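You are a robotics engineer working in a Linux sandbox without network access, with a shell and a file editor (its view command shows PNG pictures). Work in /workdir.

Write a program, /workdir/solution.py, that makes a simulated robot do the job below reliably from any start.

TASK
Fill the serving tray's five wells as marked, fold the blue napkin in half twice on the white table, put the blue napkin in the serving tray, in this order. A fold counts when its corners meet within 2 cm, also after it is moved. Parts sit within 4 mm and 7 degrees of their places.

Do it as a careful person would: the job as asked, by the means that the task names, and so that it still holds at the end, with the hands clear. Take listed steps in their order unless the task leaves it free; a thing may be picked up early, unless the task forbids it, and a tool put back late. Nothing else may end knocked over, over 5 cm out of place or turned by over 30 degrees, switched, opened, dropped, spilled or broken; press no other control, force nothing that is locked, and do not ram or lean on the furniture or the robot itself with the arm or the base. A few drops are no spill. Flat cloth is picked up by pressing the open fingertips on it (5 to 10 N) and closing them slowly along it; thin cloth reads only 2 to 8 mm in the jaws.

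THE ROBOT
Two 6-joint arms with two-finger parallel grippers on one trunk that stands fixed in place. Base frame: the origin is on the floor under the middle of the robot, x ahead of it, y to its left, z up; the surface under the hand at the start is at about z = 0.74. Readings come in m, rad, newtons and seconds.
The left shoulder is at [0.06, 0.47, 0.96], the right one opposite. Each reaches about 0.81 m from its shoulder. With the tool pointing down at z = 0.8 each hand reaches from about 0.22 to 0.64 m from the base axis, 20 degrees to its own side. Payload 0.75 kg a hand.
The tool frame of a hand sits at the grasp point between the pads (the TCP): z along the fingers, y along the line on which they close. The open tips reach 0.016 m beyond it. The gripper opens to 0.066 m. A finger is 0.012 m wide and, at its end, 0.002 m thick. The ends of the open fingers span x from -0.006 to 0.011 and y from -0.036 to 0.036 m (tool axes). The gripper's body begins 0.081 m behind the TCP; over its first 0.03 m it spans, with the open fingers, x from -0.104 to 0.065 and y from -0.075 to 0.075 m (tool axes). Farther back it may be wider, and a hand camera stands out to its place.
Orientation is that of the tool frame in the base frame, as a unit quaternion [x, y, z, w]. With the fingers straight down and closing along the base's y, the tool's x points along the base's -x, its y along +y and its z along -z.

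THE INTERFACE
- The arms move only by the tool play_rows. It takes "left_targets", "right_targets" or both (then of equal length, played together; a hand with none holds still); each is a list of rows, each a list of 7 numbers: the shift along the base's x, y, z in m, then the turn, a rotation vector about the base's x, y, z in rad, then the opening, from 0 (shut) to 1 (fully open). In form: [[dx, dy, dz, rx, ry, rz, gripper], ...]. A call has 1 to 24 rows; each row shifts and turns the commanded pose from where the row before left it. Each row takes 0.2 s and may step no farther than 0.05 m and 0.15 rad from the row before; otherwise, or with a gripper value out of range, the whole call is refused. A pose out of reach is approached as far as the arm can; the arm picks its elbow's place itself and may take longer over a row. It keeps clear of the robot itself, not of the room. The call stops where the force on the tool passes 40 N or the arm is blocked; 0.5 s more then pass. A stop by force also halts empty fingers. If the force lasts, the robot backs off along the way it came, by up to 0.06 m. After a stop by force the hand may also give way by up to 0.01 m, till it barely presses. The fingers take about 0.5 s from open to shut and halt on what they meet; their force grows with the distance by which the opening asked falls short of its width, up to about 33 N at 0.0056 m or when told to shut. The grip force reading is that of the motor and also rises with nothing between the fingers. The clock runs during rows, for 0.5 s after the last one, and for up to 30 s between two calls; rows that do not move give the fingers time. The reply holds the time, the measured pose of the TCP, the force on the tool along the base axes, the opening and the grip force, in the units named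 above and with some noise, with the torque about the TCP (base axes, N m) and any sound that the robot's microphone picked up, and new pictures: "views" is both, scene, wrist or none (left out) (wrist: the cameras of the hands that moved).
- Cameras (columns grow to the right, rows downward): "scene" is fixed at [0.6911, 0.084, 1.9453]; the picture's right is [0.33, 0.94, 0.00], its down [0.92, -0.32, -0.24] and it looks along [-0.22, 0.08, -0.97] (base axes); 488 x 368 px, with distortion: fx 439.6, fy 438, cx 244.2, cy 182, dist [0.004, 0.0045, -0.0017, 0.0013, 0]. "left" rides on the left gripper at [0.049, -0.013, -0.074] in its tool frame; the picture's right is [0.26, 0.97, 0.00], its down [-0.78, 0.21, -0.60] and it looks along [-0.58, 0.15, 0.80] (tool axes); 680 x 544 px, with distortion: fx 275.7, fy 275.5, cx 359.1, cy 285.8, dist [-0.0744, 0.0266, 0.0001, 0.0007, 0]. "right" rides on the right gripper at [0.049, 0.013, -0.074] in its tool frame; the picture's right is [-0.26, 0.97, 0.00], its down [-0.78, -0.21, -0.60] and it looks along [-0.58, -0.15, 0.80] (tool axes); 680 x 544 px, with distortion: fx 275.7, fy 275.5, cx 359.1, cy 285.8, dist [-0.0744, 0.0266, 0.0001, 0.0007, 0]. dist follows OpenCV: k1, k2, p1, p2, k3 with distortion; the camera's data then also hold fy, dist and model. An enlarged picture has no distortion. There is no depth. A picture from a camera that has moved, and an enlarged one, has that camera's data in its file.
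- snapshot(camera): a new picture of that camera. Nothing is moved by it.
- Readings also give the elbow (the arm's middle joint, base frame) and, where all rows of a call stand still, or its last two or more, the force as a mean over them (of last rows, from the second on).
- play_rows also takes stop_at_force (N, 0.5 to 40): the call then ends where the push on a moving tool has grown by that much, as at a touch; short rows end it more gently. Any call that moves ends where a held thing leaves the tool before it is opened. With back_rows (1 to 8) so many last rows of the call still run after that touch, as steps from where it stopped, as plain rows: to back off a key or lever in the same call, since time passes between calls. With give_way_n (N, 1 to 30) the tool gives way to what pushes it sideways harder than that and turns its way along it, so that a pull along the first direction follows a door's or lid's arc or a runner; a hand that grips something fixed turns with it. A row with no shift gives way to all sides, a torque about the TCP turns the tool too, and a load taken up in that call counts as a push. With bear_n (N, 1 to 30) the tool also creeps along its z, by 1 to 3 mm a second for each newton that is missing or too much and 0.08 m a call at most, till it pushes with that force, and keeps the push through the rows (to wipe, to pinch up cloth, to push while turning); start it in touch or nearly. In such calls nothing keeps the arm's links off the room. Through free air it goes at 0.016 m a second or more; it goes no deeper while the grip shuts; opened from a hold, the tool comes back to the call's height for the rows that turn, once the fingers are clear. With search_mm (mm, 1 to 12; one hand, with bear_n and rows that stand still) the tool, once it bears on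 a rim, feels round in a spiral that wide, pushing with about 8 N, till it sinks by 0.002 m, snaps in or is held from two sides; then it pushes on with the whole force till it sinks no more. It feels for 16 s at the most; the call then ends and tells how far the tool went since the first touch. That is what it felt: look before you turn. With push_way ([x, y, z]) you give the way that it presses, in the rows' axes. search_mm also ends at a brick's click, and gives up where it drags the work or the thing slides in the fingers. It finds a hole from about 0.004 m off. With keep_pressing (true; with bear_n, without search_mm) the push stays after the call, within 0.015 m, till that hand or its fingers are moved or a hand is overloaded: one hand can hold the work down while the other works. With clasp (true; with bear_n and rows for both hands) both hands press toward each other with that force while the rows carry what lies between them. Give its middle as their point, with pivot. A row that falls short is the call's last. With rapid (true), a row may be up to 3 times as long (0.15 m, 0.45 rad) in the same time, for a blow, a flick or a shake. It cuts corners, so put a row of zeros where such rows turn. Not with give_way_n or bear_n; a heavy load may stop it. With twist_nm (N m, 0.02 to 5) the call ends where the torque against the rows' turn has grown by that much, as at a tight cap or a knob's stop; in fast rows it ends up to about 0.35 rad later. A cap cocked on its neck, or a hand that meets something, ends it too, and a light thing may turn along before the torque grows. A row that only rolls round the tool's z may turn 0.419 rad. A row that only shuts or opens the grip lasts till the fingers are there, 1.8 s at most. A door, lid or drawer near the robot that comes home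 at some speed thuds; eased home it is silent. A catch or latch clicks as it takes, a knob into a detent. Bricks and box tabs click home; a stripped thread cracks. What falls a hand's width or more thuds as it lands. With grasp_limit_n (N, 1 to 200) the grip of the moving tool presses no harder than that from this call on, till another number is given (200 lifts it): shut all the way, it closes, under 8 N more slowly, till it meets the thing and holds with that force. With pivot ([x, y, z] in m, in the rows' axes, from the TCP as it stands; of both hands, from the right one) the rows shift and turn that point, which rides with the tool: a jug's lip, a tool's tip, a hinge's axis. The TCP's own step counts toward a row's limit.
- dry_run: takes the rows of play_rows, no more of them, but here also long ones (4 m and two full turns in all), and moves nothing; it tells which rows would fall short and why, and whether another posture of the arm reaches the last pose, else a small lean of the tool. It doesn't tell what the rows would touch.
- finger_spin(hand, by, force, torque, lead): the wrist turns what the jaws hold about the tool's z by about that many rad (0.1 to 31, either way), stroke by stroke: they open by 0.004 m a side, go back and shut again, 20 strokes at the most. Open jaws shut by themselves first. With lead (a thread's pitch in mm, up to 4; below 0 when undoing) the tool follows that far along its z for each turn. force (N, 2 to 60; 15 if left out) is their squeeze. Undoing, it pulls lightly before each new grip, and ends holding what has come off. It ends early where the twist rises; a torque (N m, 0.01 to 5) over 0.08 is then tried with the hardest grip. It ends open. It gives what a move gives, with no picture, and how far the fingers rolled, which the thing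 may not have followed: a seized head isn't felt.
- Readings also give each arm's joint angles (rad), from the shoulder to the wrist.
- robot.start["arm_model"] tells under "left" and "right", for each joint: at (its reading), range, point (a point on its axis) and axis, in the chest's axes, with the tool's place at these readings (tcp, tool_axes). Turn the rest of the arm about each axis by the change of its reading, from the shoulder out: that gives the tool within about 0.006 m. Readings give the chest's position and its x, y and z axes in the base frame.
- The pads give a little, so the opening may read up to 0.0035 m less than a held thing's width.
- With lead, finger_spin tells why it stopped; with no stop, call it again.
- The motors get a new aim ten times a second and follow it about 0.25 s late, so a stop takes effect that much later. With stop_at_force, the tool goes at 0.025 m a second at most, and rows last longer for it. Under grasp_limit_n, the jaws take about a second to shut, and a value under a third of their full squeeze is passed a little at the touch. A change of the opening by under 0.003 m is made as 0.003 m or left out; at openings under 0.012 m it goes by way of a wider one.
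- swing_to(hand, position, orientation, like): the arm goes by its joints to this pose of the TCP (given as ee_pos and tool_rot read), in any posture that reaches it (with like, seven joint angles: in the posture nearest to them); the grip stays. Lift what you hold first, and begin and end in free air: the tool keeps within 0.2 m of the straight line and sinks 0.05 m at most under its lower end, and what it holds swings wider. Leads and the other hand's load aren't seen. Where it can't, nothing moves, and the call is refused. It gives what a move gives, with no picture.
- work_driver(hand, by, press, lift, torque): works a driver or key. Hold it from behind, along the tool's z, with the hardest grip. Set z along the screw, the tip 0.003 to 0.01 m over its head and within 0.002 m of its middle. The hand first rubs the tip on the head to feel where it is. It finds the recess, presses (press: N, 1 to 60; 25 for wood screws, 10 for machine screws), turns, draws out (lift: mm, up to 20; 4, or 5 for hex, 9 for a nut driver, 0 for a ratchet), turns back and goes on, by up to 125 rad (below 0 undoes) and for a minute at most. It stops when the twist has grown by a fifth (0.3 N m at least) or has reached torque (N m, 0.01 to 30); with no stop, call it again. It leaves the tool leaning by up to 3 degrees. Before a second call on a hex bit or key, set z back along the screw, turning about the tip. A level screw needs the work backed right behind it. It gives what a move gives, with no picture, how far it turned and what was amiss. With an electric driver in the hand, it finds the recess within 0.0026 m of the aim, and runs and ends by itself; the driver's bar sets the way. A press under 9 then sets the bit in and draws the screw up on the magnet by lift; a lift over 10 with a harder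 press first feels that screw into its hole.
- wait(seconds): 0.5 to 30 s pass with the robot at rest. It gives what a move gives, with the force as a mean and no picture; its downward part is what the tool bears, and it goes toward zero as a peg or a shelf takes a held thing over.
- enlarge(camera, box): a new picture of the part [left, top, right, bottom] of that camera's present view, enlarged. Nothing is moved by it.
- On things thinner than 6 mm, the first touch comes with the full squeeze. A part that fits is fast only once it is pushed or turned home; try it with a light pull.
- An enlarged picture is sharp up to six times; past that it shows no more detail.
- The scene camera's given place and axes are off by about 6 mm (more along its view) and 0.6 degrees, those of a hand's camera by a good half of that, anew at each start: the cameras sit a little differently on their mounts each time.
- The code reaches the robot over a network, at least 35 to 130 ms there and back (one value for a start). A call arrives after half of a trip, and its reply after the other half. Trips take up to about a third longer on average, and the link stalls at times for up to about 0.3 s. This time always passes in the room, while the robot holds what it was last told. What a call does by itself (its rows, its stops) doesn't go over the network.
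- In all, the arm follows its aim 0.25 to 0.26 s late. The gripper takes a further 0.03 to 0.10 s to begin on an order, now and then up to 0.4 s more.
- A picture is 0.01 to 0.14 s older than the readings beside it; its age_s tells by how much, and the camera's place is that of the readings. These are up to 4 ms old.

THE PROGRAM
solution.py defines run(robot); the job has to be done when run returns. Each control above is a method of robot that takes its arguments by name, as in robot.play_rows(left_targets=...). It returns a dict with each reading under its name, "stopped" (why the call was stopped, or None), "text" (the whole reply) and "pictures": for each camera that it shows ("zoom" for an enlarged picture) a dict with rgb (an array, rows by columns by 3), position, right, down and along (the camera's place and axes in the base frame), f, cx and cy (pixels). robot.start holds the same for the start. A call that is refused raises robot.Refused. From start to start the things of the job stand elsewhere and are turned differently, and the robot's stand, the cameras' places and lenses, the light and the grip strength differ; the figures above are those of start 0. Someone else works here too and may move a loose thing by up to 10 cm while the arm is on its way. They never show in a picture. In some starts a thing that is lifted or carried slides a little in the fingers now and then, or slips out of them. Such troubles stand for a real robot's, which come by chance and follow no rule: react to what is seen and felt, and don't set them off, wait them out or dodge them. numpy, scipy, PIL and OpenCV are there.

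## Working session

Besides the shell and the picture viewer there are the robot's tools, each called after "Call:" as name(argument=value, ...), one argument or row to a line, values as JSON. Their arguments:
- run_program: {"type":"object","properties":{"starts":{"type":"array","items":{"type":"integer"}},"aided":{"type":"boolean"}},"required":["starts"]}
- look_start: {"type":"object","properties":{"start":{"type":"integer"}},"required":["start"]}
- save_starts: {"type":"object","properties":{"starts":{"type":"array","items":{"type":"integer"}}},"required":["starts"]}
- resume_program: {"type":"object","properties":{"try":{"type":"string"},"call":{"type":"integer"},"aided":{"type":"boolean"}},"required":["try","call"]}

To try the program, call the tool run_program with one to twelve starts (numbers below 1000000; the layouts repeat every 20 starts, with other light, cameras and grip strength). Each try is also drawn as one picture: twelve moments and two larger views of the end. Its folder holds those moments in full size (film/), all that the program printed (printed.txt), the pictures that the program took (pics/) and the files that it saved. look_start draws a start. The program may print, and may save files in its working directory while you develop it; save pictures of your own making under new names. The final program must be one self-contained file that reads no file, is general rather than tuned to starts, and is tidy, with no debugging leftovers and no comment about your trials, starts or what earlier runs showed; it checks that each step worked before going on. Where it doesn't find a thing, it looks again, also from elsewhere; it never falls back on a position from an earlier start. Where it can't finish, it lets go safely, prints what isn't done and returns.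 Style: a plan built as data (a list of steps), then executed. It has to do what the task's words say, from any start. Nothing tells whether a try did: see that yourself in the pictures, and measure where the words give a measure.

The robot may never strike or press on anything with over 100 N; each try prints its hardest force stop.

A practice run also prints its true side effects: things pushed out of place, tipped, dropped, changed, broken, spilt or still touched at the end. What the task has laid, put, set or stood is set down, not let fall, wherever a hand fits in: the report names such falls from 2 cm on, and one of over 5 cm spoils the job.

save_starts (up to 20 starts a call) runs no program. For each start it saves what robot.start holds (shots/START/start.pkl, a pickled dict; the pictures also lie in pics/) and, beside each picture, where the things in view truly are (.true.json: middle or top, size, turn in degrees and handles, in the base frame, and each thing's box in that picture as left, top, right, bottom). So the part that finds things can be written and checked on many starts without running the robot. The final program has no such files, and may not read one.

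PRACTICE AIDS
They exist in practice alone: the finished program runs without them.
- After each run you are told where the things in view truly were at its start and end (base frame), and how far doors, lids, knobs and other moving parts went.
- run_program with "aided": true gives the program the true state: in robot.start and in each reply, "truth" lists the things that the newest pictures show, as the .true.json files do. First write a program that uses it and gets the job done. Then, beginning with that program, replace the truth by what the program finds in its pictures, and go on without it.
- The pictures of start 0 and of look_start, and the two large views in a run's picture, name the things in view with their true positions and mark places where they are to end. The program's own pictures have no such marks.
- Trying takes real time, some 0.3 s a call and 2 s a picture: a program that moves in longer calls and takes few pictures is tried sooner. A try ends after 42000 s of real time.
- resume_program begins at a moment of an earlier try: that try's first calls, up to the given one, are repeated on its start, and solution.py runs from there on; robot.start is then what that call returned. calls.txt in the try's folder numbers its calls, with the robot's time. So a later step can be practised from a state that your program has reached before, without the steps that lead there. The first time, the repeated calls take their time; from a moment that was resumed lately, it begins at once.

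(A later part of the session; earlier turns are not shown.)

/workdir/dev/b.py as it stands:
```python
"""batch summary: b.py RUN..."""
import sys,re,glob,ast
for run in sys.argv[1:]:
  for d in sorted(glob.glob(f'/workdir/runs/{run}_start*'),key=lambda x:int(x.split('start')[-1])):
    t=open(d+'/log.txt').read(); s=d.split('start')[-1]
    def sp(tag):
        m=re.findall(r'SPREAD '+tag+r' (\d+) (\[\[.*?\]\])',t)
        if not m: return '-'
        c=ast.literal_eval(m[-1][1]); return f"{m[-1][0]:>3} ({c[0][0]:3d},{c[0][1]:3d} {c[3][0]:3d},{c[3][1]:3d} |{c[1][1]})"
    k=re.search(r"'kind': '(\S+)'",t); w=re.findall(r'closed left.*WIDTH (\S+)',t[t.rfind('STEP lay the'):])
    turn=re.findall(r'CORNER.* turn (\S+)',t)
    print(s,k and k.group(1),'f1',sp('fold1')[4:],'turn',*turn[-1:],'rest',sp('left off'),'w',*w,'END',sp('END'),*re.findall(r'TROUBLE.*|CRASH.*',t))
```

Call:
run_program(
  starts=[301,309,328,345,354,357,358,370,375,528,529,534],
  aided=true,
)

```text
start 301: the program ran to its end; ended at 330 s after 172 calls; force stops 0; side effects: none; picture: runs/118_start301/film.png
truly, at the start (base frame, m): serving tray middle [0.503, 0.396, 0.756], turned -98.0 degrees; juice glass middle [0.481, 0.313, 0.786], turned -98.0 degrees; green dip pot middle [0.393, 0.371, 0.769], turned -98.0 degrees; yellow butter pot middle [0.407, 0.47, 0.767], turned -98.0 degrees; white salt shaker middle [0.506, 0.492, 0.773], turned -98.0 degrees; black pepper shaker middle [0.494, 0.407, 0.773], turned -98.0 degrees; blue napkin middle [0.485, -0.081, 0.74], its own corners [[0.329, 0.131, 0.741], [0.28, -0.227, 0.741], [0.633, -0.286, 0.741], [0.685, 0.074, 0.741]], 100% lying open; white table top [0.52, 0.13, 0.74], turned -90.0 degrees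; serving tray top [0.462, 0.402, 0.746], turned -98.0 degrees
truly, at the end (base frame, m): serving tray middle [0.503, 0.396, 0.756], turned -98.0 degrees; juice glass middle [0.645, 0.488, 0.798], turned -90.0 degrees; green dip pot middle [0.637, 0.421, 0.781], turned -99.0 degrees; yellow butter pot middle [0.627, 0.358, 0.779], turned -99.0 degrees; white salt shaker middle [0.621, 0.307, 0.785], turned -109.0 degrees; black pepper shaker middle [0.614, 0.258, 0.785], turned -120.0 degrees; blue napkin middle [0.466, 0.386, 0.749], its own corners [[0.375, 0.294, 0.747], [0.384, 0.301, 0.747], [0.382, 0.305, 0.747], [0.374, 0.305, 0.748]], 26% lying open; white table top [0.52, 0.13, 0.74], turned -90.0 degrees; serving tray top [0.462, 0.402, 0.746], turned -98.0 degrees; yellow screw cap middle [0.28, -0.493, 0.757], turned 0.0 degrees; blue screw cap middle [0.28, -0.558, 0.757], turned 0.0 degrees; red screw cap middle [0.28, -0.428, 0.757], turned 0.0 degrees; white dripper middle [0.355, -0.501, 0.76], turned 0.0 degrees; white dripper middle [0.355, -0.549, 0.76], turned 0.0 degrees; green screw cap middle [0.28, -0.623, 0.757], turned 0.0 degrees; white dripper middle [0.355, -0.453, 0.76], turned 0.0 degrees

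start 309: the program ran to its end; ended at 386 s after 211 calls; force stops 0; side effects: none; picture: runs/118_start309/film.png
truly, at the start (base frame, m): serving tray middle [0.446, 0.347, 0.756], turned -91.0 degrees; juice glass middle [0.434, 0.262, 0.786], turned -91.0 degrees; green dip pot middle [0.34, 0.309, 0.769], turned -91.0 degrees; yellow butter pot middle [0.342, 0.409, 0.767], turned -91.0 degrees; white salt shaker middle [0.438, 0.442, 0.773], turned -91.0 degrees; black pepper shaker middle [0.436, 0.357, 0.773], turned -91.0 degrees; blue napkin middle [0.462, -0.107, 0.74], its own corners [[0.293, 0.095, 0.741], [0.264, -0.267, 0.741], [0.623, -0.302, 0.741], [0.651, 0.06, 0.741]], 100% lying open; white table top [0.52, 0.08, 0.74], turned -90.0 degrees; serving tray top [0.405, 0.348, 0.746], turned -91.0 degrees
truly, at the end (base frame, m): serving tray middle [0.446, 0.347, 0.756], turned -91.0 degrees; juice glass middle [0.576, 0.456, 0.798], turned -59.0 degrees; green dip pot middle [0.573, 0.388, 0.781], turned -96.0 degrees; yellow butter pot middle [0.574, 0.324, 0.779], turned -90.0 degrees; white salt shaker middle [0.573, 0.272, 0.785], turned -104.0 degrees; black pepper shaker middle [0.571, 0.222, 0.785], turned -101.0 degrees; blue napkin middle [0.403, 0.349, 0.749], its own corners [[0.318, 0.261, 0.748], [0.308, 0.263, 0.747], [0.314, 0.267, 0.748], [0.316, 0.271, 0.749]], 26% lying open; white table top [0.52, 0.08, 0.74], turned -90.0 degrees; serving tray top [0.404, 0.348, 0.746], turned -91.0 degrees; red screw cap middle [0.28, -0.478, 0.757], turned 0.0 degrees; yellow screw cap middle [0.28, -0.543, 0.757], turned 0.0 degrees; white dripper middle [0.355, -0.503, 0.76], turned 0.0 degrees;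 blue screw cap middle [0.28, -0.608, 0.757], turned 0.0 degrees; white dripper middle [0.355, -0.551, 0.76], turned 0.0 degrees; white dripper middle [0.355, -0.599, 0.76], turned 0.0 degrees; dripper stand middle [0.355, -0.575, 0.748], turned -90.0 degrees
Trying again: the salt shaker or the tray has moved.
Trying again: the juice glass or the tray has moved.

start 328: the program ran to its end; ended at 299 s after 163 calls; force stops 0; side effects: none; picture: runs/118_start328/film.png
truly, at the start (base frame, m): serving tray middle [0.453, 0.354, 0.756], turned -94.0 degrees; juice glass middle [0.437, 0.27, 0.786], turned -94.0 degrees; green dip pot middle [0.346, 0.321, 0.769], turned -94.0 degrees; yellow butter pot middle [0.352, 0.421, 0.767], turned -94.0 degrees; white salt shaker middle [0.449, 0.45, 0.773], turned -94.0 degrees; black pepper shaker middle [0.444, 0.365, 0.773], turned -94.0 degrees; blue napkin middle [0.424, -0.084, 0.74], its own corners [[0.265, 0.126, 0.741], [0.219, -0.234, 0.741], [0.575, -0.287, 0.741], [0.621, 0.074, 0.741]], 100% lying open; white table top [0.52, 0.08, 0.74], turned -90.0 degrees; serving tray top [0.412, 0.357, 0.746], turned -94.0 degrees
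truly, at the end (base frame, m): serving tray middle [0.453, 0.354, 0.756], turned -94.0 degrees; juice glass middle [0.587, 0.458, 0.798], turned -70.0 degrees; green dip pot middle [0.583, 0.388, 0.781], turned -92.0 degrees; yellow butter pot middle [0.58, 0.326, 0.779], turned -96.0 degrees; white salt shaker middle [0.576, 0.273, 0.785], turned -105.0 degrees; black pepper shaker middle [0.573, 0.226, 0.785], turned -93.0 degrees; blue napkin middle [0.414, 0.353, 0.751], its own corners [[0.325, 0.281, 0.75], [0.323, 0.269, 0.747], [0.32, 0.272, 0.748], [0.315, 0.279, 0.749]], 27% lying open; white table top [0.52, 0.08, 0.74], turned -90.0 degrees; serving tray top [0.412, 0.357, 0.746], turned -94.0 degrees; red screw cap middle [0.28, -0.478, 0.757], turned 0.0 degrees; yellow screw cap middle [0.28, -0.543, 0.757], turned 0.0 degrees; blue screw cap middle [0.28, -0.608, 0.757], turned 0.0 degrees; white dripper middle [0.355, -0.503, 0.76], turned 0.0 degrees; white dripper middle [0.355, -0.551, 0.76], turned 0.0 degrees; white dripper middle [0.355, -0.599, 0.76], turned 0.0 degrees; dripper stand middle [0.355, -0.575, 0.748], turned -90.0 degrees

start 345: the program ran to its end; ended at 476 s after 242 calls; force stops 0; side effects: none; picture: runs/118_start345/film.png
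truly, at the start (base frame, m): serving tray middle [0.476, 0.392, 0.756], turned 81.0 degrees; juice glass middle [0.499, 0.475, 0.786], turned 81.0 degrees; green dip pot middle [0.586, 0.416, 0.769], turned 81.0 degrees; yellow butter pot middle [0.57, 0.317, 0.767], turned 81.0 degrees; white salt shaker middle [0.471, 0.297, 0.773], turned 81.0 degrees; black pepper shaker middle [0.484, 0.381, 0.773], turned 81.0 degrees; blue napkin middle [0.479, -0.053, 0.74], its own corners [[0.296, 0.136, 0.741], [0.293, -0.227, 0.741], [0.653, -0.236, 0.741], [0.656, 0.127, 0.741]], 100% lying open; white table top [0.57, 0.13, 0.74], turned -90.0 degrees; serving tray top [0.517, 0.386, 0.746], turned 81.0 degrees
truly, at the end (base frame, m): serving tray middle [0.476, 0.392, 0.756], turned 81.0 degrees; juice glass middle [0.333, 0.301, 0.798], turned 16.0 degrees; green dip pot middle [0.342, 0.37, 0.781], turned 43.0 degrees; yellow butter pot middle [0.351, 0.431, 0.779], turned 93.0 degrees; white salt shaker middle [0.36, 0.483, 0.785], turned 133.0 degrees; black pepper shaker middle [0.367, 0.531, 0.785], turned 105.0 degrees; blue napkin middle [0.511, 0.38, 0.749], its own corners [[0.571, 0.267, 0.749], [0.566, 0.271, 0.747], [0.561, 0.275, 0.748], [0.562, 0.27, 0.748]], 26% lying open; white table top [0.57, 0.13, 0.74], turned -90.0 degrees; serving tray top [0.517, 0.386, 0.746], turned 81.0 degrees; yellow screw cap middle [0.33, -0.493, 0.757], turned 0.0 degrees; blue screw cap middle [0.33, -0.558, 0.757], turned 0.0 degrees; red screw cap middle [0.33, -0.428, 0.757], turned 0.0 degrees; green screw cap middle [0.33, -0.623, 0.757], turned 0.0 degrees; white dripper middle [0.405, -0.549, 0.76], turned 0.0 degrees; dripper stand middle [0.405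, -0.525, 0.748], turned -90.0 degrees; white dripper middle [0.405, -0.597, 0.76], turned 0.0 degrees
Trying again: an arm was stopped on its way (stopped in row 8 (left hand): the held thing left the tool; the commanded pose is now the measured one).
The salt shaker has fallen over.
The salt shaker has fallen over.
Trying again: the juice glass or the tray has moved.
Trying again: the juice glass or the tray has moved.
Trying again: an arm was stopped on its way (stopped in row 5 (left hand): the held thing left the tool; the commanded pose is now the measured one).
The salt shaker has fallen over.
The salt shaker has fallen over.

start 354: the program ran to its end; ended at 315 s after 170 calls; force stops 0; side effects: none; picture: runs/118_start354/film.png
truly, at the start (base frame, m): serving tray middle [0.528, 0.38, 0.756], turned -174.0 degrees; juice glass middle [0.442, 0.38, 0.786], turned -174.0 degrees; green dip pot middle [0.476, 0.48, 0.769], turned -174.0 degrees; yellow butter pot middle [0.576, 0.491, 0.767], turned -174.0 degrees; white salt shaker middle [0.621, 0.4, 0.773], turned -174.0 degrees; black pepper shaker middle [0.537, 0.391, 0.773], turned -174.0 degrees; blue napkin middle [0.434, -0.046, 0.74], its own corners [[0.232, 0.123, 0.741], [0.268, -0.239, 0.741], [0.627, -0.209, 0.741], [0.59, 0.152, 0.741]], 100% lying open; white table top [0.52, 0.13, 0.74], turned -90.0 degrees; serving tray top [0.523, 0.421, 0.746], turned -174.0 degrees
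truly, at the end (base frame, m): serving tray middle [0.528, 0.38, 0.756], turned -174.0 degrees; juice glass middle [0.654, 0.264, 0.798], turned -174.0 degrees; green dip pot middle [0.584, 0.258, 0.781], turned 149.0 degrees; yellow butter pot middle [0.522, 0.25, 0.779], turned 162.0 degrees; white salt shaker middle [0.47, 0.245, 0.785], turned 161.0 degrees; black pepper shaker middle [0.423, 0.24, 0.785], turned 162.0 degrees; blue napkin middle [0.498, 0.417, 0.749], its own corners [[0.42, 0.32, 0.748], [0.42, 0.317, 0.747], [0.421, 0.323, 0.748], [0.419, 0.332, 0.749]], 26% lying open; white table top [0.52, 0.13, 0.74], turned -90.0 degrees; serving tray top [0.523, 0.421, 0.746], turned -174.0 degrees; yellow screw cap middle [0.28, -0.493, 0.757], turned 0.0 degrees; red screw cap middle [0.28, -0.428, 0.757], turned 0.0 degrees; blue screw cap middle [0.28, -0.558, 0.757], turned 0.0 degrees; white dripper middle [0.355, -0.501, 0.76], turned 0.0 degrees; white dripper middle [0.355, -0.453, 0.76], turned 0.0 degrees; white dripper middle [0.355, -0.549, 0.76], turned 0.0 degrees; green screw cap middle [0.28, -0.623, 0.757], turned 0.0 degrees

start 357: the program ran to its end; ended at 311 s after 164 calls; force stops 0; side effects: none; picture: runs/118_start357/film.png
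truly, at the start (base frame, m): serving tray middle [0.561, 0.351, 0.756], turned 78.0 degrees; juice glass middle [0.588, 0.432, 0.786], turned 78.0 degrees; green dip pot middle [0.672, 0.369, 0.769], turned 78.0 degrees; yellow butter pot middle [0.652, 0.271, 0.767], turned 78.0 degrees; white salt shaker middle [0.552, 0.256, 0.773], turned 78.0 degrees; black pepper shaker middle [0.569, 0.339, 0.773], turned 78.0 degrees; blue napkin middle [0.495, -0.02, 0.74], its own corners [[0.311, 0.169, 0.741], [0.309, -0.194, 0.741], [0.67, -0.203, 0.741], [0.672, 0.161, 0.741]], 100% lying open; white table top [0.57, 0.13, 0.74], turned -90.0 degrees; serving tray top [0.602, 0.343, 0.746], turned 78.0 degrees
truly, at the end (base frame, m): serving tray middle [0.561, 0.351, 0.756], turned 78.0 degrees; juice glass middle [0.413, 0.268, 0.798], turned 54.0 degrees; green dip pot middle [0.427, 0.334, 0.781], turned 44.0 degrees; yellow butter pot middle [0.439, 0.397, 0.779], turned 93.0 degrees; white salt shaker middle [0.453, 0.449, 0.785], turned 102.0 degrees; black pepper shaker middle [0.46, 0.495, 0.785], turned 101.0 degrees; blue napkin middle [0.615, 0.341, 0.749], its own corners [[0.689, 0.235, 0.747], [0.685, 0.242, 0.747], [0.68, 0.244, 0.748], [0.679, 0.237, 0.748]], 26% lying open; white table top [0.57, 0.13, 0.74], turned -90.0 degrees; serving tray top [0.602, 0.343, 0.746], turned 78.0 degrees; yellow screw cap middle [0.33, -0.493, 0.757], turned 0.0 degrees; blue screw cap middle [0.33, -0.558, 0.757], turned 0.0 degrees; red screw cap middle [0.33, -0.428, 0.757], turned 0.0 degrees; white dripper middle [0.405, -0.501, 0.76], turned 0.0 degrees; green screw cap middle [0.33, -0.623, 0.757], turned 0.0 degrees; white dripper middle [0.405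, -0.453, 0.76], turned 0.0 degrees; white dripper middle [0.405, -0.549, 0.76], turned 0.0 degrees

start 358: the program ran to its end; ended at 338 s after 181 calls; force stops 0; side effects: none; picture: runs/118_start358/film.png
truly, at the start (base frame, m): serving tray middle [0.462, 0.382, 0.756], turned -13.0 degrees; juice glass middle [0.543, 0.354, 0.786], turned -13.0 degrees; green dip pot middle [0.478, 0.271, 0.769], turned -13.0 degrees; yellow butter pot middle [0.381, 0.293, 0.767], turned -13.0 degrees; white salt shaker middle [0.367, 0.393, 0.773], turned -13.0 degrees; black pepper shaker middle [0.45, 0.374, 0.773], turned -13.0 degrees; blue napkin middle [0.491, -0.081, 0.74], its own corners [[0.293, 0.093, 0.741], [0.32, -0.269, 0.741], [0.679, -0.249, 0.741], [0.652, 0.113, 0.741]], 100% lying open; white table top [0.57, 0.13, 0.74], turned -90.0 degrees; serving tray top [0.453, 0.342, 0.746], turned -13.0 degrees
truly, at the end (base frame, m): serving tray middle [0.462, 0.382, 0.756], turned -13.0 degrees; juice glass middle [0.379, 0.531, 0.798], turned 23.0 degrees; green dip pot middle [0.447, 0.516, 0.781], turned 48.0 degrees; yellow butter pot middle [0.51, 0.503, 0.779], turned 23.0 degrees; white salt shaker middle [0.56, 0.492, 0.785], turned 1.0 degrees; black pepper shaker middle [0.607, 0.481, 0.785], turned 1.0 degrees; blue napkin middle [0.451, 0.333, 0.749], its own corners [[0.349, 0.253, 0.748], [0.35, 0.265, 0.747], [0.354, 0.269, 0.748], [0.351, 0.264, 0.748]], 26% lying open; white table top [0.57, 0.13, 0.74], turned -90.0 degrees; serving tray top [0.453, 0.342, 0.746], turned -13.0 degrees; yellow screw cap middle [0.33, -0.493, 0.757], turned 0.0 degrees; blue screw cap middle [0.33, -0.558, 0.757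], turned 0.0 degrees; red screw cap middle [0.33, -0.428, 0.757], turned 0.0 degrees; green screw cap middle [0.33, -0.623, 0.757], turned 0.0 degrees; white dripper middle [0.405, -0.501, 0.76], turned 0.0 degrees; white dripper middle [0.405, -0.549, 0.76], turned 0.0 degrees; dripper stand middle [0.405, -0.525, 0.748], turned -90.0 degrees
Trying again: the juice glass or the tray has moved.

start 370: the program ran to its end; ended at 359 s after 197 calls; force stops 0; side effects: none; picture: runs/118_start370/film.png
truly, at the start (base frame, m): serving tray middle [0.608, 0.373, 0.756], turned -12.0 degrees; juice glass middle [0.69, 0.347, 0.786], turned -12.0 degrees; green dip pot middle [0.627, 0.263, 0.769], turned -12.0 degrees; yellow butter pot middle [0.529, 0.283, 0.767], turned -12.0 degrees; white salt shaker middle [0.513, 0.383, 0.773], turned -12.0 degrees; black pepper shaker middle [0.597, 0.366, 0.773], turned -12.0 degrees; blue napkin middle [0.506, -0.069, 0.74], its own corners [[0.336, 0.132, 0.741], [0.309, -0.229, 0.741], [0.667, -0.263, 0.741], [0.695, 0.099, 0.741]], 100% lying open; white table top [0.57, 0.13, 0.74], turned -90.0 degrees; serving tray top [0.6, 0.333, 0.746], turned -12.0 degrees
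truly, at the end (base frame, m): serving tray middle [0.609, 0.373, 0.756], turned -12.0 degrees; juice glass middle [0.524, 0.521, 0.798], turned -1.0 degrees; green dip pot middle [0.593, 0.507, 0.781], turned 27.0 degrees; yellow butter pot middle [0.656, 0.495, 0.779], turned 84.0 degrees; white salt shaker middle [0.706, 0.483, 0.785], turned 30.0 degrees; black pepper shaker middle [0.753, 0.473, 0.785], turned -20.0 degrees; blue napkin middle [0.6, 0.331, 0.749], its own corners [[0.494, 0.261, 0.749], [0.495, 0.269, 0.747], [0.499, 0.272, 0.748], [0.496, 0.27, 0.749]], 26% lying open; white table top [0.57, 0.13, 0.74], turned -90.0 degrees; serving tray top [0.601, 0.333, 0.746], turned -12.0 degrees; yellow screw cap middle [0.33, -0.493, 0.757], turned 0.0 degrees; blue screw cap middle [0.33, -0.558, 0.757], turned 0.0 degrees; red screw cap middle [0.33, -0.428, 0.757], turned 0.0 degrees; green screw cap middle [0.33, -0.623, 0.757], turned 0.0 degrees; white dripper middle [0.405, -0.501, 0.76], turned 0.0 degrees; white dripper middle [0.405, -0.549, 0.76], turned 0.0 degrees; white dripper middle [0.405, -0.453, 0.76], turned 0.0 degrees
Trying again: the pepper shaker is caught on the rim.

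start 375: the program ran to its end; ended at 436 s after 228 calls; force stops 0; side effects: none; picture: runs/118_start375/film.png
truly, at the start (base frame, m): serving tray middle [0.538, 0.354, 0.756], turned 87.0 degrees; juice glass middle [0.553, 0.438, 0.786], turned 87.0 degrees; green dip pot middle [0.645, 0.388, 0.769], turned 87.0 degrees; yellow butter pot middle [0.639, 0.288, 0.767], turned 87.0 degrees; white salt shaker middle [0.543, 0.258, 0.773], turned 87.0 degrees; black pepper shaker middle [0.547, 0.343, 0.773], turned 87.0 degrees; blue napkin middle [0.495, -0.02, 0.74], its own corners [[0.311, 0.169, 0.741], [0.309, -0.194, 0.741], [0.67, -0.203, 0.741], [0.672, 0.161, 0.741]], 100% lying open; white table top [0.57, 0.13, 0.74], turned -90.0 degrees; serving tray top [0.579, 0.351, 0.746], turned 87.0 degrees
truly, at the end (base frame, m): serving tray middle [0.543, 0.359, 0.756], turned 87.0 degrees; juice glass middle [0.407, 0.255, 0.798], turned -88.0 degrees; green dip pot middle [0.412, 0.324, 0.781], turned 62.0 degrees; yellow butter pot middle [0.415, 0.387, 0.779], turned 100.0 degrees; white salt shaker middle [0.42, 0.439, 0.785], turned 100.0 degrees; black pepper shaker middle [0.42, 0.487, 0.785], turned 114.0 degrees; blue napkin middle [0.587, 0.351, 0.754], its own corners [[0.617, 0.233, 0.749], [0.618, 0.238, 0.747], [0.612, 0.238, 0.747], [0.612, 0.234, 0.748]], 22% lying open; white table top [0.57, 0.13, 0.74], turned -90.0 degrees; serving tray top [0.584, 0.357, 0.746], turned 87.0 degrees; yellow screw cap middle [0.33, -0.493, 0.757], turned 0.0 degrees; red screw cap middle [0.33, -0.428, 0.757], turned 0.0 degrees; blue screw cap middle [0.33, -0.558, 0.757], turned 0.0 degrees; green screw cap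 middle [0.33, -0.623, 0.757], turned 0.0 degrees; white dripper middle [0.405, -0.501, 0.76], turned 0.0 degrees; white dripper middle [0.405, -0.453, 0.76], turned 0.0 degrees; white dripper middle [0.405, -0.549, 0.76], turned 0.0 degrees
Trying again: an arm was stopped on its way (stopped in row 7 (left hand): the held thing left the tool; the commanded pose is now the measured one).
The juice glass has fallen over.
The juice glass has fallen over.
Trying again: the juice glass or the tray has moved.

start 528: the program ran to its end; ended at 294 s after 156 calls; force stops 0; side effects: none; picture: runs/118_start528/film.png
truly, at the start (base frame, m): serving tray middle [0.453, 0.354, 0.756], turned -94.0 degrees; juice glass middle [0.437, 0.27, 0.786], turned -94.0 degrees; green dip pot middle [0.346, 0.321, 0.769], turned -94.0 degrees; yellow butter pot middle [0.352, 0.421, 0.767], turned -94.0 degrees; white salt shaker middle [0.449, 0.45, 0.773], turned -94.0 degrees; black pepper shaker middle [0.444, 0.365, 0.773], turned -94.0 degrees; blue napkin middle [0.424, -0.084, 0.74], its own corners [[0.265, 0.126, 0.741], [0.219, -0.234, 0.741], [0.575, -0.287, 0.741], [0.621, 0.074, 0.741]], 100% lying open; white table top [0.52, 0.08, 0.74], turned -90.0 degrees; serving tray top [0.412, 0.357, 0.746], turned -94.0 degrees
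truly, at the end (base frame, m): serving tray middle [0.453, 0.354, 0.756], turned -94.0 degrees; juice glass middle [0.587, 0.458, 0.798], turned -69.0 degrees; green dip pot middle [0.582, 0.389, 0.781], turned -117.0 degrees; yellow butter pot middle [0.58, 0.326, 0.779], turned -93.0 degrees; white salt shaker middle [0.576, 0.274, 0.785], turned -105.0 degrees; black pepper shaker middle [0.573, 0.225, 0.785], turned -92.0 degrees; blue napkin middle [0.419, 0.351, 0.749], its own corners [[0.34, 0.257, 0.749], [0.335, 0.258, 0.747], [0.337, 0.262, 0.748], [0.339, 0.265, 0.749]], 26% lying open; white table top [0.52, 0.08, 0.74], turned -90.0 degrees; serving tray top [0.412, 0.357, 0.746], turned -94.0 degrees; yellow screw cap middle [0.28, -0.543, 0.757], turned 0.0 degrees; red screw cap middle [0.28, -0.478, 0.757], turned 0.0 degrees; blue screw cap middle [0.28, -0.608, 0.757], turned 0.0 degrees; white dripper middle [0.355, -0.503, 0.76], turned 0.0 degrees; white dripper middle [0.355, -0.551, 0.76], turned 0.0 degrees; white dripper middle [0.355, -0.599, 0.76], turned 0.0 degrees; dripper stand middle [0.355, -0.575, 0.748], turned -90.0 degrees

start 529: the program ran to its end; ended at 298 s after 167 calls; force stops 0; side effects: none; picture: runs/118_start529/film.png
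truly, at the start (base frame, m): serving tray middle [0.446, 0.347, 0.756], turned -91.0 degrees; juice glass middle [0.434, 0.262, 0.786], turned -91.0 degrees; green dip pot middle [0.34, 0.309, 0.769], turned -91.0 degrees; yellow butter pot middle [0.342, 0.409, 0.767], turned -91.0 degrees; white salt shaker middle [0.438, 0.442, 0.773], turned -91.0 degrees; black pepper shaker middle [0.436, 0.357, 0.773], turned -91.0 degrees; blue napkin middle [0.462, -0.107, 0.74], its own corners [[0.293, 0.095, 0.741], [0.264, -0.267, 0.741], [0.623, -0.302, 0.741], [0.651, 0.06, 0.741]], 100% lying open; white table top [0.52, 0.08, 0.74], turned -90.0 degrees; serving tray top [0.405, 0.348, 0.746], turned -91.0 degrees
truly, at the end (base frame, m): serving tray middle [0.446, 0.347, 0.756], turned -91.0 degrees; juice glass middle [0.578, 0.456, 0.798], turned -67.0 degrees; green dip pot middle [0.576, 0.386, 0.781], turned -91.0 degrees; yellow butter pot middle [0.575, 0.324, 0.779], turned -92.0 degrees; white salt shaker middle [0.573, 0.27, 0.785], turned -104.0 degrees; black pepper shaker middle [0.571, 0.223, 0.785], turned -90.0 degrees; blue napkin middle [0.4, 0.35, 0.749], its own corners [[0.305, 0.262, 0.747], [0.304, 0.274, 0.747], [0.31, 0.277, 0.748], [0.305, 0.274, 0.748]], 26% lying open; white table top [0.52, 0.08, 0.74], turned -90.0 degrees; serving tray top [0.405, 0.347, 0.746], turned -91.0 degrees; yellow screw cap middle [0.28, -0.543, 0.757], turned 0.0 degrees; red screw cap middle [0.28, -0.478, 0.757], turned 0.0 degrees; blue screw cap middle [0.28, -0.608, 0.757], turned 0.0 degrees; white dripper middle [0.355, -0.503, 0.76], turned 0.0 degrees; white dripper middle [0.355, -0.551, 0.76], turned 0.0 degrees; white dripper middle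 [0.355, -0.599, 0.76], turned 0.0 degrees; dripper stand middle [0.355, -0.575, 0.748], turned -90.0 degrees

start 534: the program ran to its end; ended at 634 s after 353 calls; force stops 0; side effects: none; picture: runs/118_start534/film.png
truly, at the start (base frame, m): serving tray middle [0.528, 0.38, 0.756], turned -174.0 degrees; juice glass middle [0.442, 0.38, 0.786], turned -174.0 degrees; green dip pot middle [0.476, 0.48, 0.769], turned -174.0 degrees; yellow butter pot middle [0.576, 0.491, 0.767], turned -174.0 degrees; white salt shaker middle [0.621, 0.4, 0.773], turned -174.0 degrees; black pepper shaker middle [0.537, 0.391, 0.773], turned -174.0 degrees; blue napkin middle [0.434, -0.046, 0.74], its own corners [[0.232, 0.123, 0.741], [0.268, -0.239, 0.741], [0.627, -0.209, 0.741], [0.59, 0.152, 0.741]], 100% lying open; white table top [0.52, 0.13, 0.74], turned -90.0 degrees; serving tray top [0.523, 0.421, 0.746], turned -174.0 degrees
truly, at the end (base frame, m): serving tray middle [0.528, 0.38, 0.756], turned -174.0 degrees; juice glass middle [0.652, 0.266, 0.798], turned -175.0 degrees; green dip pot middle [0.585, 0.257, 0.781], turned 150.0 degrees; yellow butter pot middle [0.521, 0.249, 0.779], turned 163.0 degrees; white salt shaker middle [0.471, 0.244, 0.785], turned 161.0 degrees; black pepper shaker middle [0.42, 0.239, 0.785], turned 162.0 degrees; blue napkin middle [0.483, 0.42, 0.749], its own corners [[0.392, 0.329, 0.747], [0.395, 0.335, 0.747], [0.398, 0.34, 0.748], [0.393, 0.341, 0.748]], 26% lying open; white table top [0.52, 0.13, 0.74], turned -90.0 degrees; serving tray top [0.523, 0.421, 0.746], turned -174.0 degrees; yellow screw cap middle [0.28, -0.493, 0.757], turned 0.0 degrees; red screw cap middle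 [0.28, -0.428, 0.757], turned 0.0 degrees; blue screw cap middle [0.28, -0.558, 0.757], turned 0.0 degrees; white dripper middle [0.355, -0.501, 0.76], turned 0.0 degrees; white dripper middle [0.355, -0.453, 0.76], turned 0.0 degrees; white dripper middle [0.355, -0.549, 0.76], turned 0.0 degrees; dripper stand middle [0.355, -0.525, 0.748], turned -90.0 degrees
Trying again: the juice glass or the tray has moved.
Trying again: the juice glass is caught on the rim.
Trying again: the juice glass is caught on the rim.
Trying again: the juice glass or the tray has moved.
Trying again: an arm was stopped on its way (stopped in row 5 (left hand): the held thing left the tool; the commanded pose is now the measured one).
Trying again: the juice glass is caught on the rim.
Trying again: the juice glass is caught on the rim.
```

```bash
cd /workdir; python3 dev/t125.py 118 | sed 's/ press.*\] \([0-9.]*\) yaw/ \1 yaw/'; python3 dev/b.py 118 | sed 's/None f1.*END/END/' | cut -c1-100; python3 dev/t124.py 118
```

```text
118 301 1 2.9 yaw 8 1 [-121, -23, 13] lower [-3.  2.] [-3.  4.] tip-lower 30 opened [ -8. -10.] -> [ -9 -10]
118 309 1 2.3 yaw 5 1 [-118, -18, 15] lower [-1.  2.] [0. 0.] tip-lower 35 opened [ 2. -2.] -> [ 1 -3]
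118 328 1 1.9 yaw 5 1 [-121, -18, 10] lower [0. 2.] [2. 0.] tip-lower 34 opened [-2. -8.] -> [-3 -7]
118 345 1 1.6 yaw 4 1 [-120, -16, 11] lower [0. 3.] [-0.  2.] tip-lower 32 opened [-2. -6.] -> [-4 -6]
118 354 1 2.2 yaw 4 1 [-120, -16, 16] lower [1. 2.] [2. 0.] tip-lower 34 opened [-2. -4.] -> [-3 -4]
118 357 1 2.2 yaw 8 1 [-122, -22, 14] lower [0. 2.] [0. 0.] tip-lower 34 opened [-5. -8.] -> [-6 -7]
118 358 1 3.7 yaw 5 2 [-119, -17, 15] lower [0. 2.] [-0.  1.] tip-lower 34 opened [-2. -4.] -> [-3 -4]
118 370 1 4.2 yaw 6 1 [-124, -21, 15] lower [-1.  0.] [-1.  0.] tip-lower 34 opened [ 0. -2.] -> [-1 -2]
118 375 1 3.8 yaw 6 1 [-119, -21, 16] lower [0. 2.] [0. 1.] tip-lower 34 opened [-3. -7.] -> [-3 -6]
118 528 1 4.2 yaw 5 1 [-120, -18, 16] lower [0. 3.] [0. 2.] tip-lower 33 opened [-2. -4.] -> [-2 -4]
118 529 1 1.8 yaw 6 1 [-121, -19, 12] lower [-0.  2.] [0. 2.] tip-lower 32 opened [-2. -4.] -> [-3 -4]
118 534 1 2.1 yaw 7 1 [-119, -23, 11] lower [1. 0.] [ 2. -2.] tip-lower 36 opened [-2. -6.] -> [-4 -6]
301 END  13 ( -8, -9  -9,  2 |-2)
309 END  12 (  7, -4   5,  6 |-2)
328 END  13 (  3, 11  -7,  9 |-2)
345 END  13 (  8, -6  -2, -3 |-2)
354 END  15 ( -1,  0  -1, 12 |-3)
357 END  13 (  7, -8  -4, -6 |-1)
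358 END  17 ( -3,-14  -1, -3 |-2)
370 END  12 ( -3,-10  -1, -1 |-2)
375 END   7 (  2, -5  -3, -4 |0)
528 END   8 (  4, -3   3,  5 |-2)
529 END  16 ( -2,-14  -2, -2 |-1)
534 END  13 ( -5, -9  -3,  4 |-3)
```

View /workdir/dev/t.png

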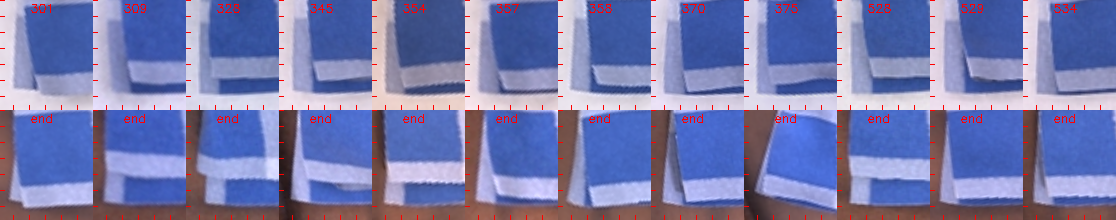

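```bash
cd /workdir && cat dev/endv.sh; dev/endv.sh 118 375 328 345; sed -n '/STEP lay the/,$p' runs/118_start375/log.txt | grep -v '^\[' | cut -c1-170; sed -n 1,60p src/g_carry.py | cut -c1-150; sed -n 104,123p src/g_carry.py | cut -c1-150
```

```text
#!/bin/bash
cd /workdir; r=$1; shift; python3 - $r "$@" <<'P'
import sys,glob,cv2,numpy as np
T=[]
for s in sys.argv[2:]:
    f=sorted(glob.glob(f'runs/{sys.argv[1]}_start{s}/pics/*zoom.png'))[-1]; im=cv2.imread(f); h,w=im.shape[:2]; k=int(min(h,w)*0.42)
    im=cv2.resize(im[h//2-k:h//2+k,w//2-k:w//2+k],(300,300),interpolation=cv2.INTER_AREA); cv2.putText(im,s,(4,16),0,0.6,(0,0,255),2); T.append(im)
T+=[0*T[0]]*(-len(T)%4); cv2.imwrite('dev/t.png',np.vstack([np.hstack(T[i:i+4]) for i in range(0,len(T),4)]))
P
STEP lay the napkin in the tray 204
    tray fit 326 0.77 [-0.1 -0.5 -0.   0.   0.  -3. ]
    seated? butter pot 0.65 [-0.8 -0.3]
    seated? dip pot 0.68 [-0.7  0.1]
    seated? salt shaker 0.76 [ 1.6 -0.3]
    seated? pepper shaker 0.71 [-0.7 -1.1]
    seated? juice glass 0.62 [-2.6  1.2]
    square [189, 182]
SPREAD before carry 11 [[9, -3, 1], [1, 2, 1], [-1, -2, 1], [-2, -7, 1]] at [573, -88] top 0.768 0.27
    stack [479, -12] [189, 182] 6.981061218589161
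    bearings left 77 0.64 0.9 [ 0.6 -0.1  0.8 -1.3 -0.5  0.9] [ 0.4 -0.   0.2]
    pressed left [-1.8  0.   1.9] [0.1 0.5 0.2]
    closed left [-3.4 -1.5  4.2] [-0.3  0.2  0.2] WIDTH 2.2
    NAPKIN closed [[577, -86, 742], [571, -82, 741], [570, -86, 741], [570, -91, 742]] 0.764 0.25 d03 d12 d01 d23 d02 d13 9 4 7 5 7 9
    room 41 70
TOWED 0 tip [412, 36, 4] plan 142 is 141 len 213 z 2 spread 9 w 2.2
TOWED 8 tip [499, 97, 72] plan 99 is 92 len 188 z 2 spread 9 w 1.9
TOWED 17 tip [583, 153, 72] plan 69 is 57 len 190 z 2 spread 8 w 1.9
TOWED 26 tip [633, 245, 73] plan 65 is 63 len 201 z 2 spread 8 w 1.9
TOWED 35 tip [668, 343, 72] plan 68 is 61 len 198 z 17 spread 12 w 1.9
TOWED 43 tip [627, 414, 70] plan 93 is 84 len 200 z 8 spread 8 w 1.9
TOWED 51 tip [536, 409, 21] plan 128 is 115 len 201 z 8 spread 8 w 1.9
    NAPKIN opened [[617, 233, 749], [618, 238, 747], [613, 238, 748], [612, 234, 748]] 0.779 0.22 d03 d12 d01 d23 d02 d13 5 5 5 4 6 7
STEP see that the salt shaker still stands upright 222
STEP see that the pepper shaker still stands upright 222
STEP check the filled tray 222
    tray fit 327 0.77 [-0.1 -0.5 -0.   0.   0.   9. ]
    seated? butter pot 0.65 [-0.8 -0.3]
    seated? dip pot 0.68 [-0.7  0.1]
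    seated? salt shaker 0.76 [ 1.6 -0.3]
    seated? pepper shaker 0.72 [-0.7 -1.1]
    seated? juice glass 0.61 [-2.5  0.9]
    square [186, 179]
SPREAD END 7 [[2, -5, 9], [3, 0, 7], [-3, 0, 7], [-3, -4, 8]] at [622, 229] top 0.78 0.22
FINAL seated 5 margins [22, 4] [53, 9] sides [186, 179] off [-4, -4] turn -25
DONE


# ---------------------------------------------------------------- laying the napkin in the tray

CORNER_DEPTHS, TOWED_LENGTH = (0.032, 0.033, 0.037, 0.042), 0.135


def towing(start, end, sweep):
    """Frames for a hand that tows a flat thing from lying behind the frame start to lying behind the frame end.

    The smaller the sweep, the more of the turning is done at the two ends.
    """
    tails = [apply(start, -TOWED_LENGTH * Y), apply(end, -(TOWED_LENGTH + sweep / 7) * Y)]
    curve = CubicHermiteSpline([0, 1], tails, [sweep * start[:3, 1], sweep * end[:3, 1]])
    frames = [start]
    for share in np.linspace(0, 1, 300):
        frame = flat(curve(share), heading(curve(share, 1)) - np.pi / 2) @ pose(TOWED_LENGTH * Y)
        if np.linalg.norm(frame[:3, 3] - frames[-1][:3, 3]) > 0.011:
            frames.append(frame)
    return frames[1:] + straight(frames[-1], end, 0.012)


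def towing_heights(tray, frames):
    """How high the leading corner has to be at each frame for the napkin to pass over the rim and the parts."""
    ways = np.r_[0, np.cumsum(np.linalg.norm(np.diff([frame[:3, 3] for frame in frames], axis=0), axis=1))]
    needs = np.full(len(frames), 0.07)
    for index in np.flatnonzero(ways < ways[-1] - 0.1):
        for part in tray.tops:
            aside, ahead, height = apply(inverse(frames[index]), tray.top(part)[:3, 3])
            if abs(aside) < 0.1 + part.radius and abs(ahead + 0.02) < 0.04 + part.radius:
                needs[index] = max(needs[index], min(0.17, height + 0.04 + 0.7 * abs(aside)))
    heights = (needs - 0.7 * abs(ways - ways[:, None])).max(1)
    return np.minimum(heights, np.minimum(0.035 + 1.2 * ways, FLOOR_TOP + 0.012 + 0.9 * (ways[-1] - ways)))


def crosses_wells(tray):
    """Whether the row of wells lies to the right of the bay, so that the napkin has to pass over or round it."""
    return tray.frame[1, 1] < -np.sqrt(0.5)


def passes_glass(tray):
    """Whether the row of wells lies on the near side, so that the napkin has to go round the tall glass."""
    return tray.frame[0, 1] < -np.sqrt(0.5)


def bay_frame(tray):
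    """The frame of the napkin's place in the tray, with y along the diagonal on which it comes in."""
    yaw = wrap(4 * heading(tray.frame[:3, 0])) / 4 + np.pi / 4 * (1 if passes_glass(tray) else -1)
    return flat(apply(tray.frame, BAY_MIDDLE), yaw)


def way_in(tray, start, end):
    """The towing frames into the bay: wide of the glass, and round the shakers if there is table enough before them."""
    if passes_glass(tray):
        return towing(start, end @ pose(axes=turn(-UP * 0.06)), 0.14)
    if crosses_wells(tray) and tray.seat(PEPPER)[0, 3] > 0.39:
        return towing(start, pose(0.03 * tray.frame[:3, 0]) @ end, 0.45)
    return towing(start, end, 0.28)


    raise Trouble(f"the {part.name} is not seen to stand upright")


def check_tray(body, tray):
    """Looks whether the parts are still in their wells and the napkin lies flat within the rim."""
    tray.survey(body)
    square = see_square(body, FLOOR_TOP); spread("END")
    local = apply(inverse(tray.frame), square.outline) - BAY_MIDDLE
    say("FINAL seated", len(tray.seated), "margins", ints(BAY_HALF + local.min(0)[:2]), ints(BAY_HALF - local.max(0)[:2]), "sides", ints(square.box()[
    if len(tray.seated) < len(PARTS):
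        raise Trouble("a part has left its well")
    if (abs(local[:, :2]) - BAY_HALF).max() > 0.015:
        raise Trouble("the napkin lies over the tray's rim")


# ---------------------------------------------------------------- the plan

Step = namedtuple("Step", "what action things")
```

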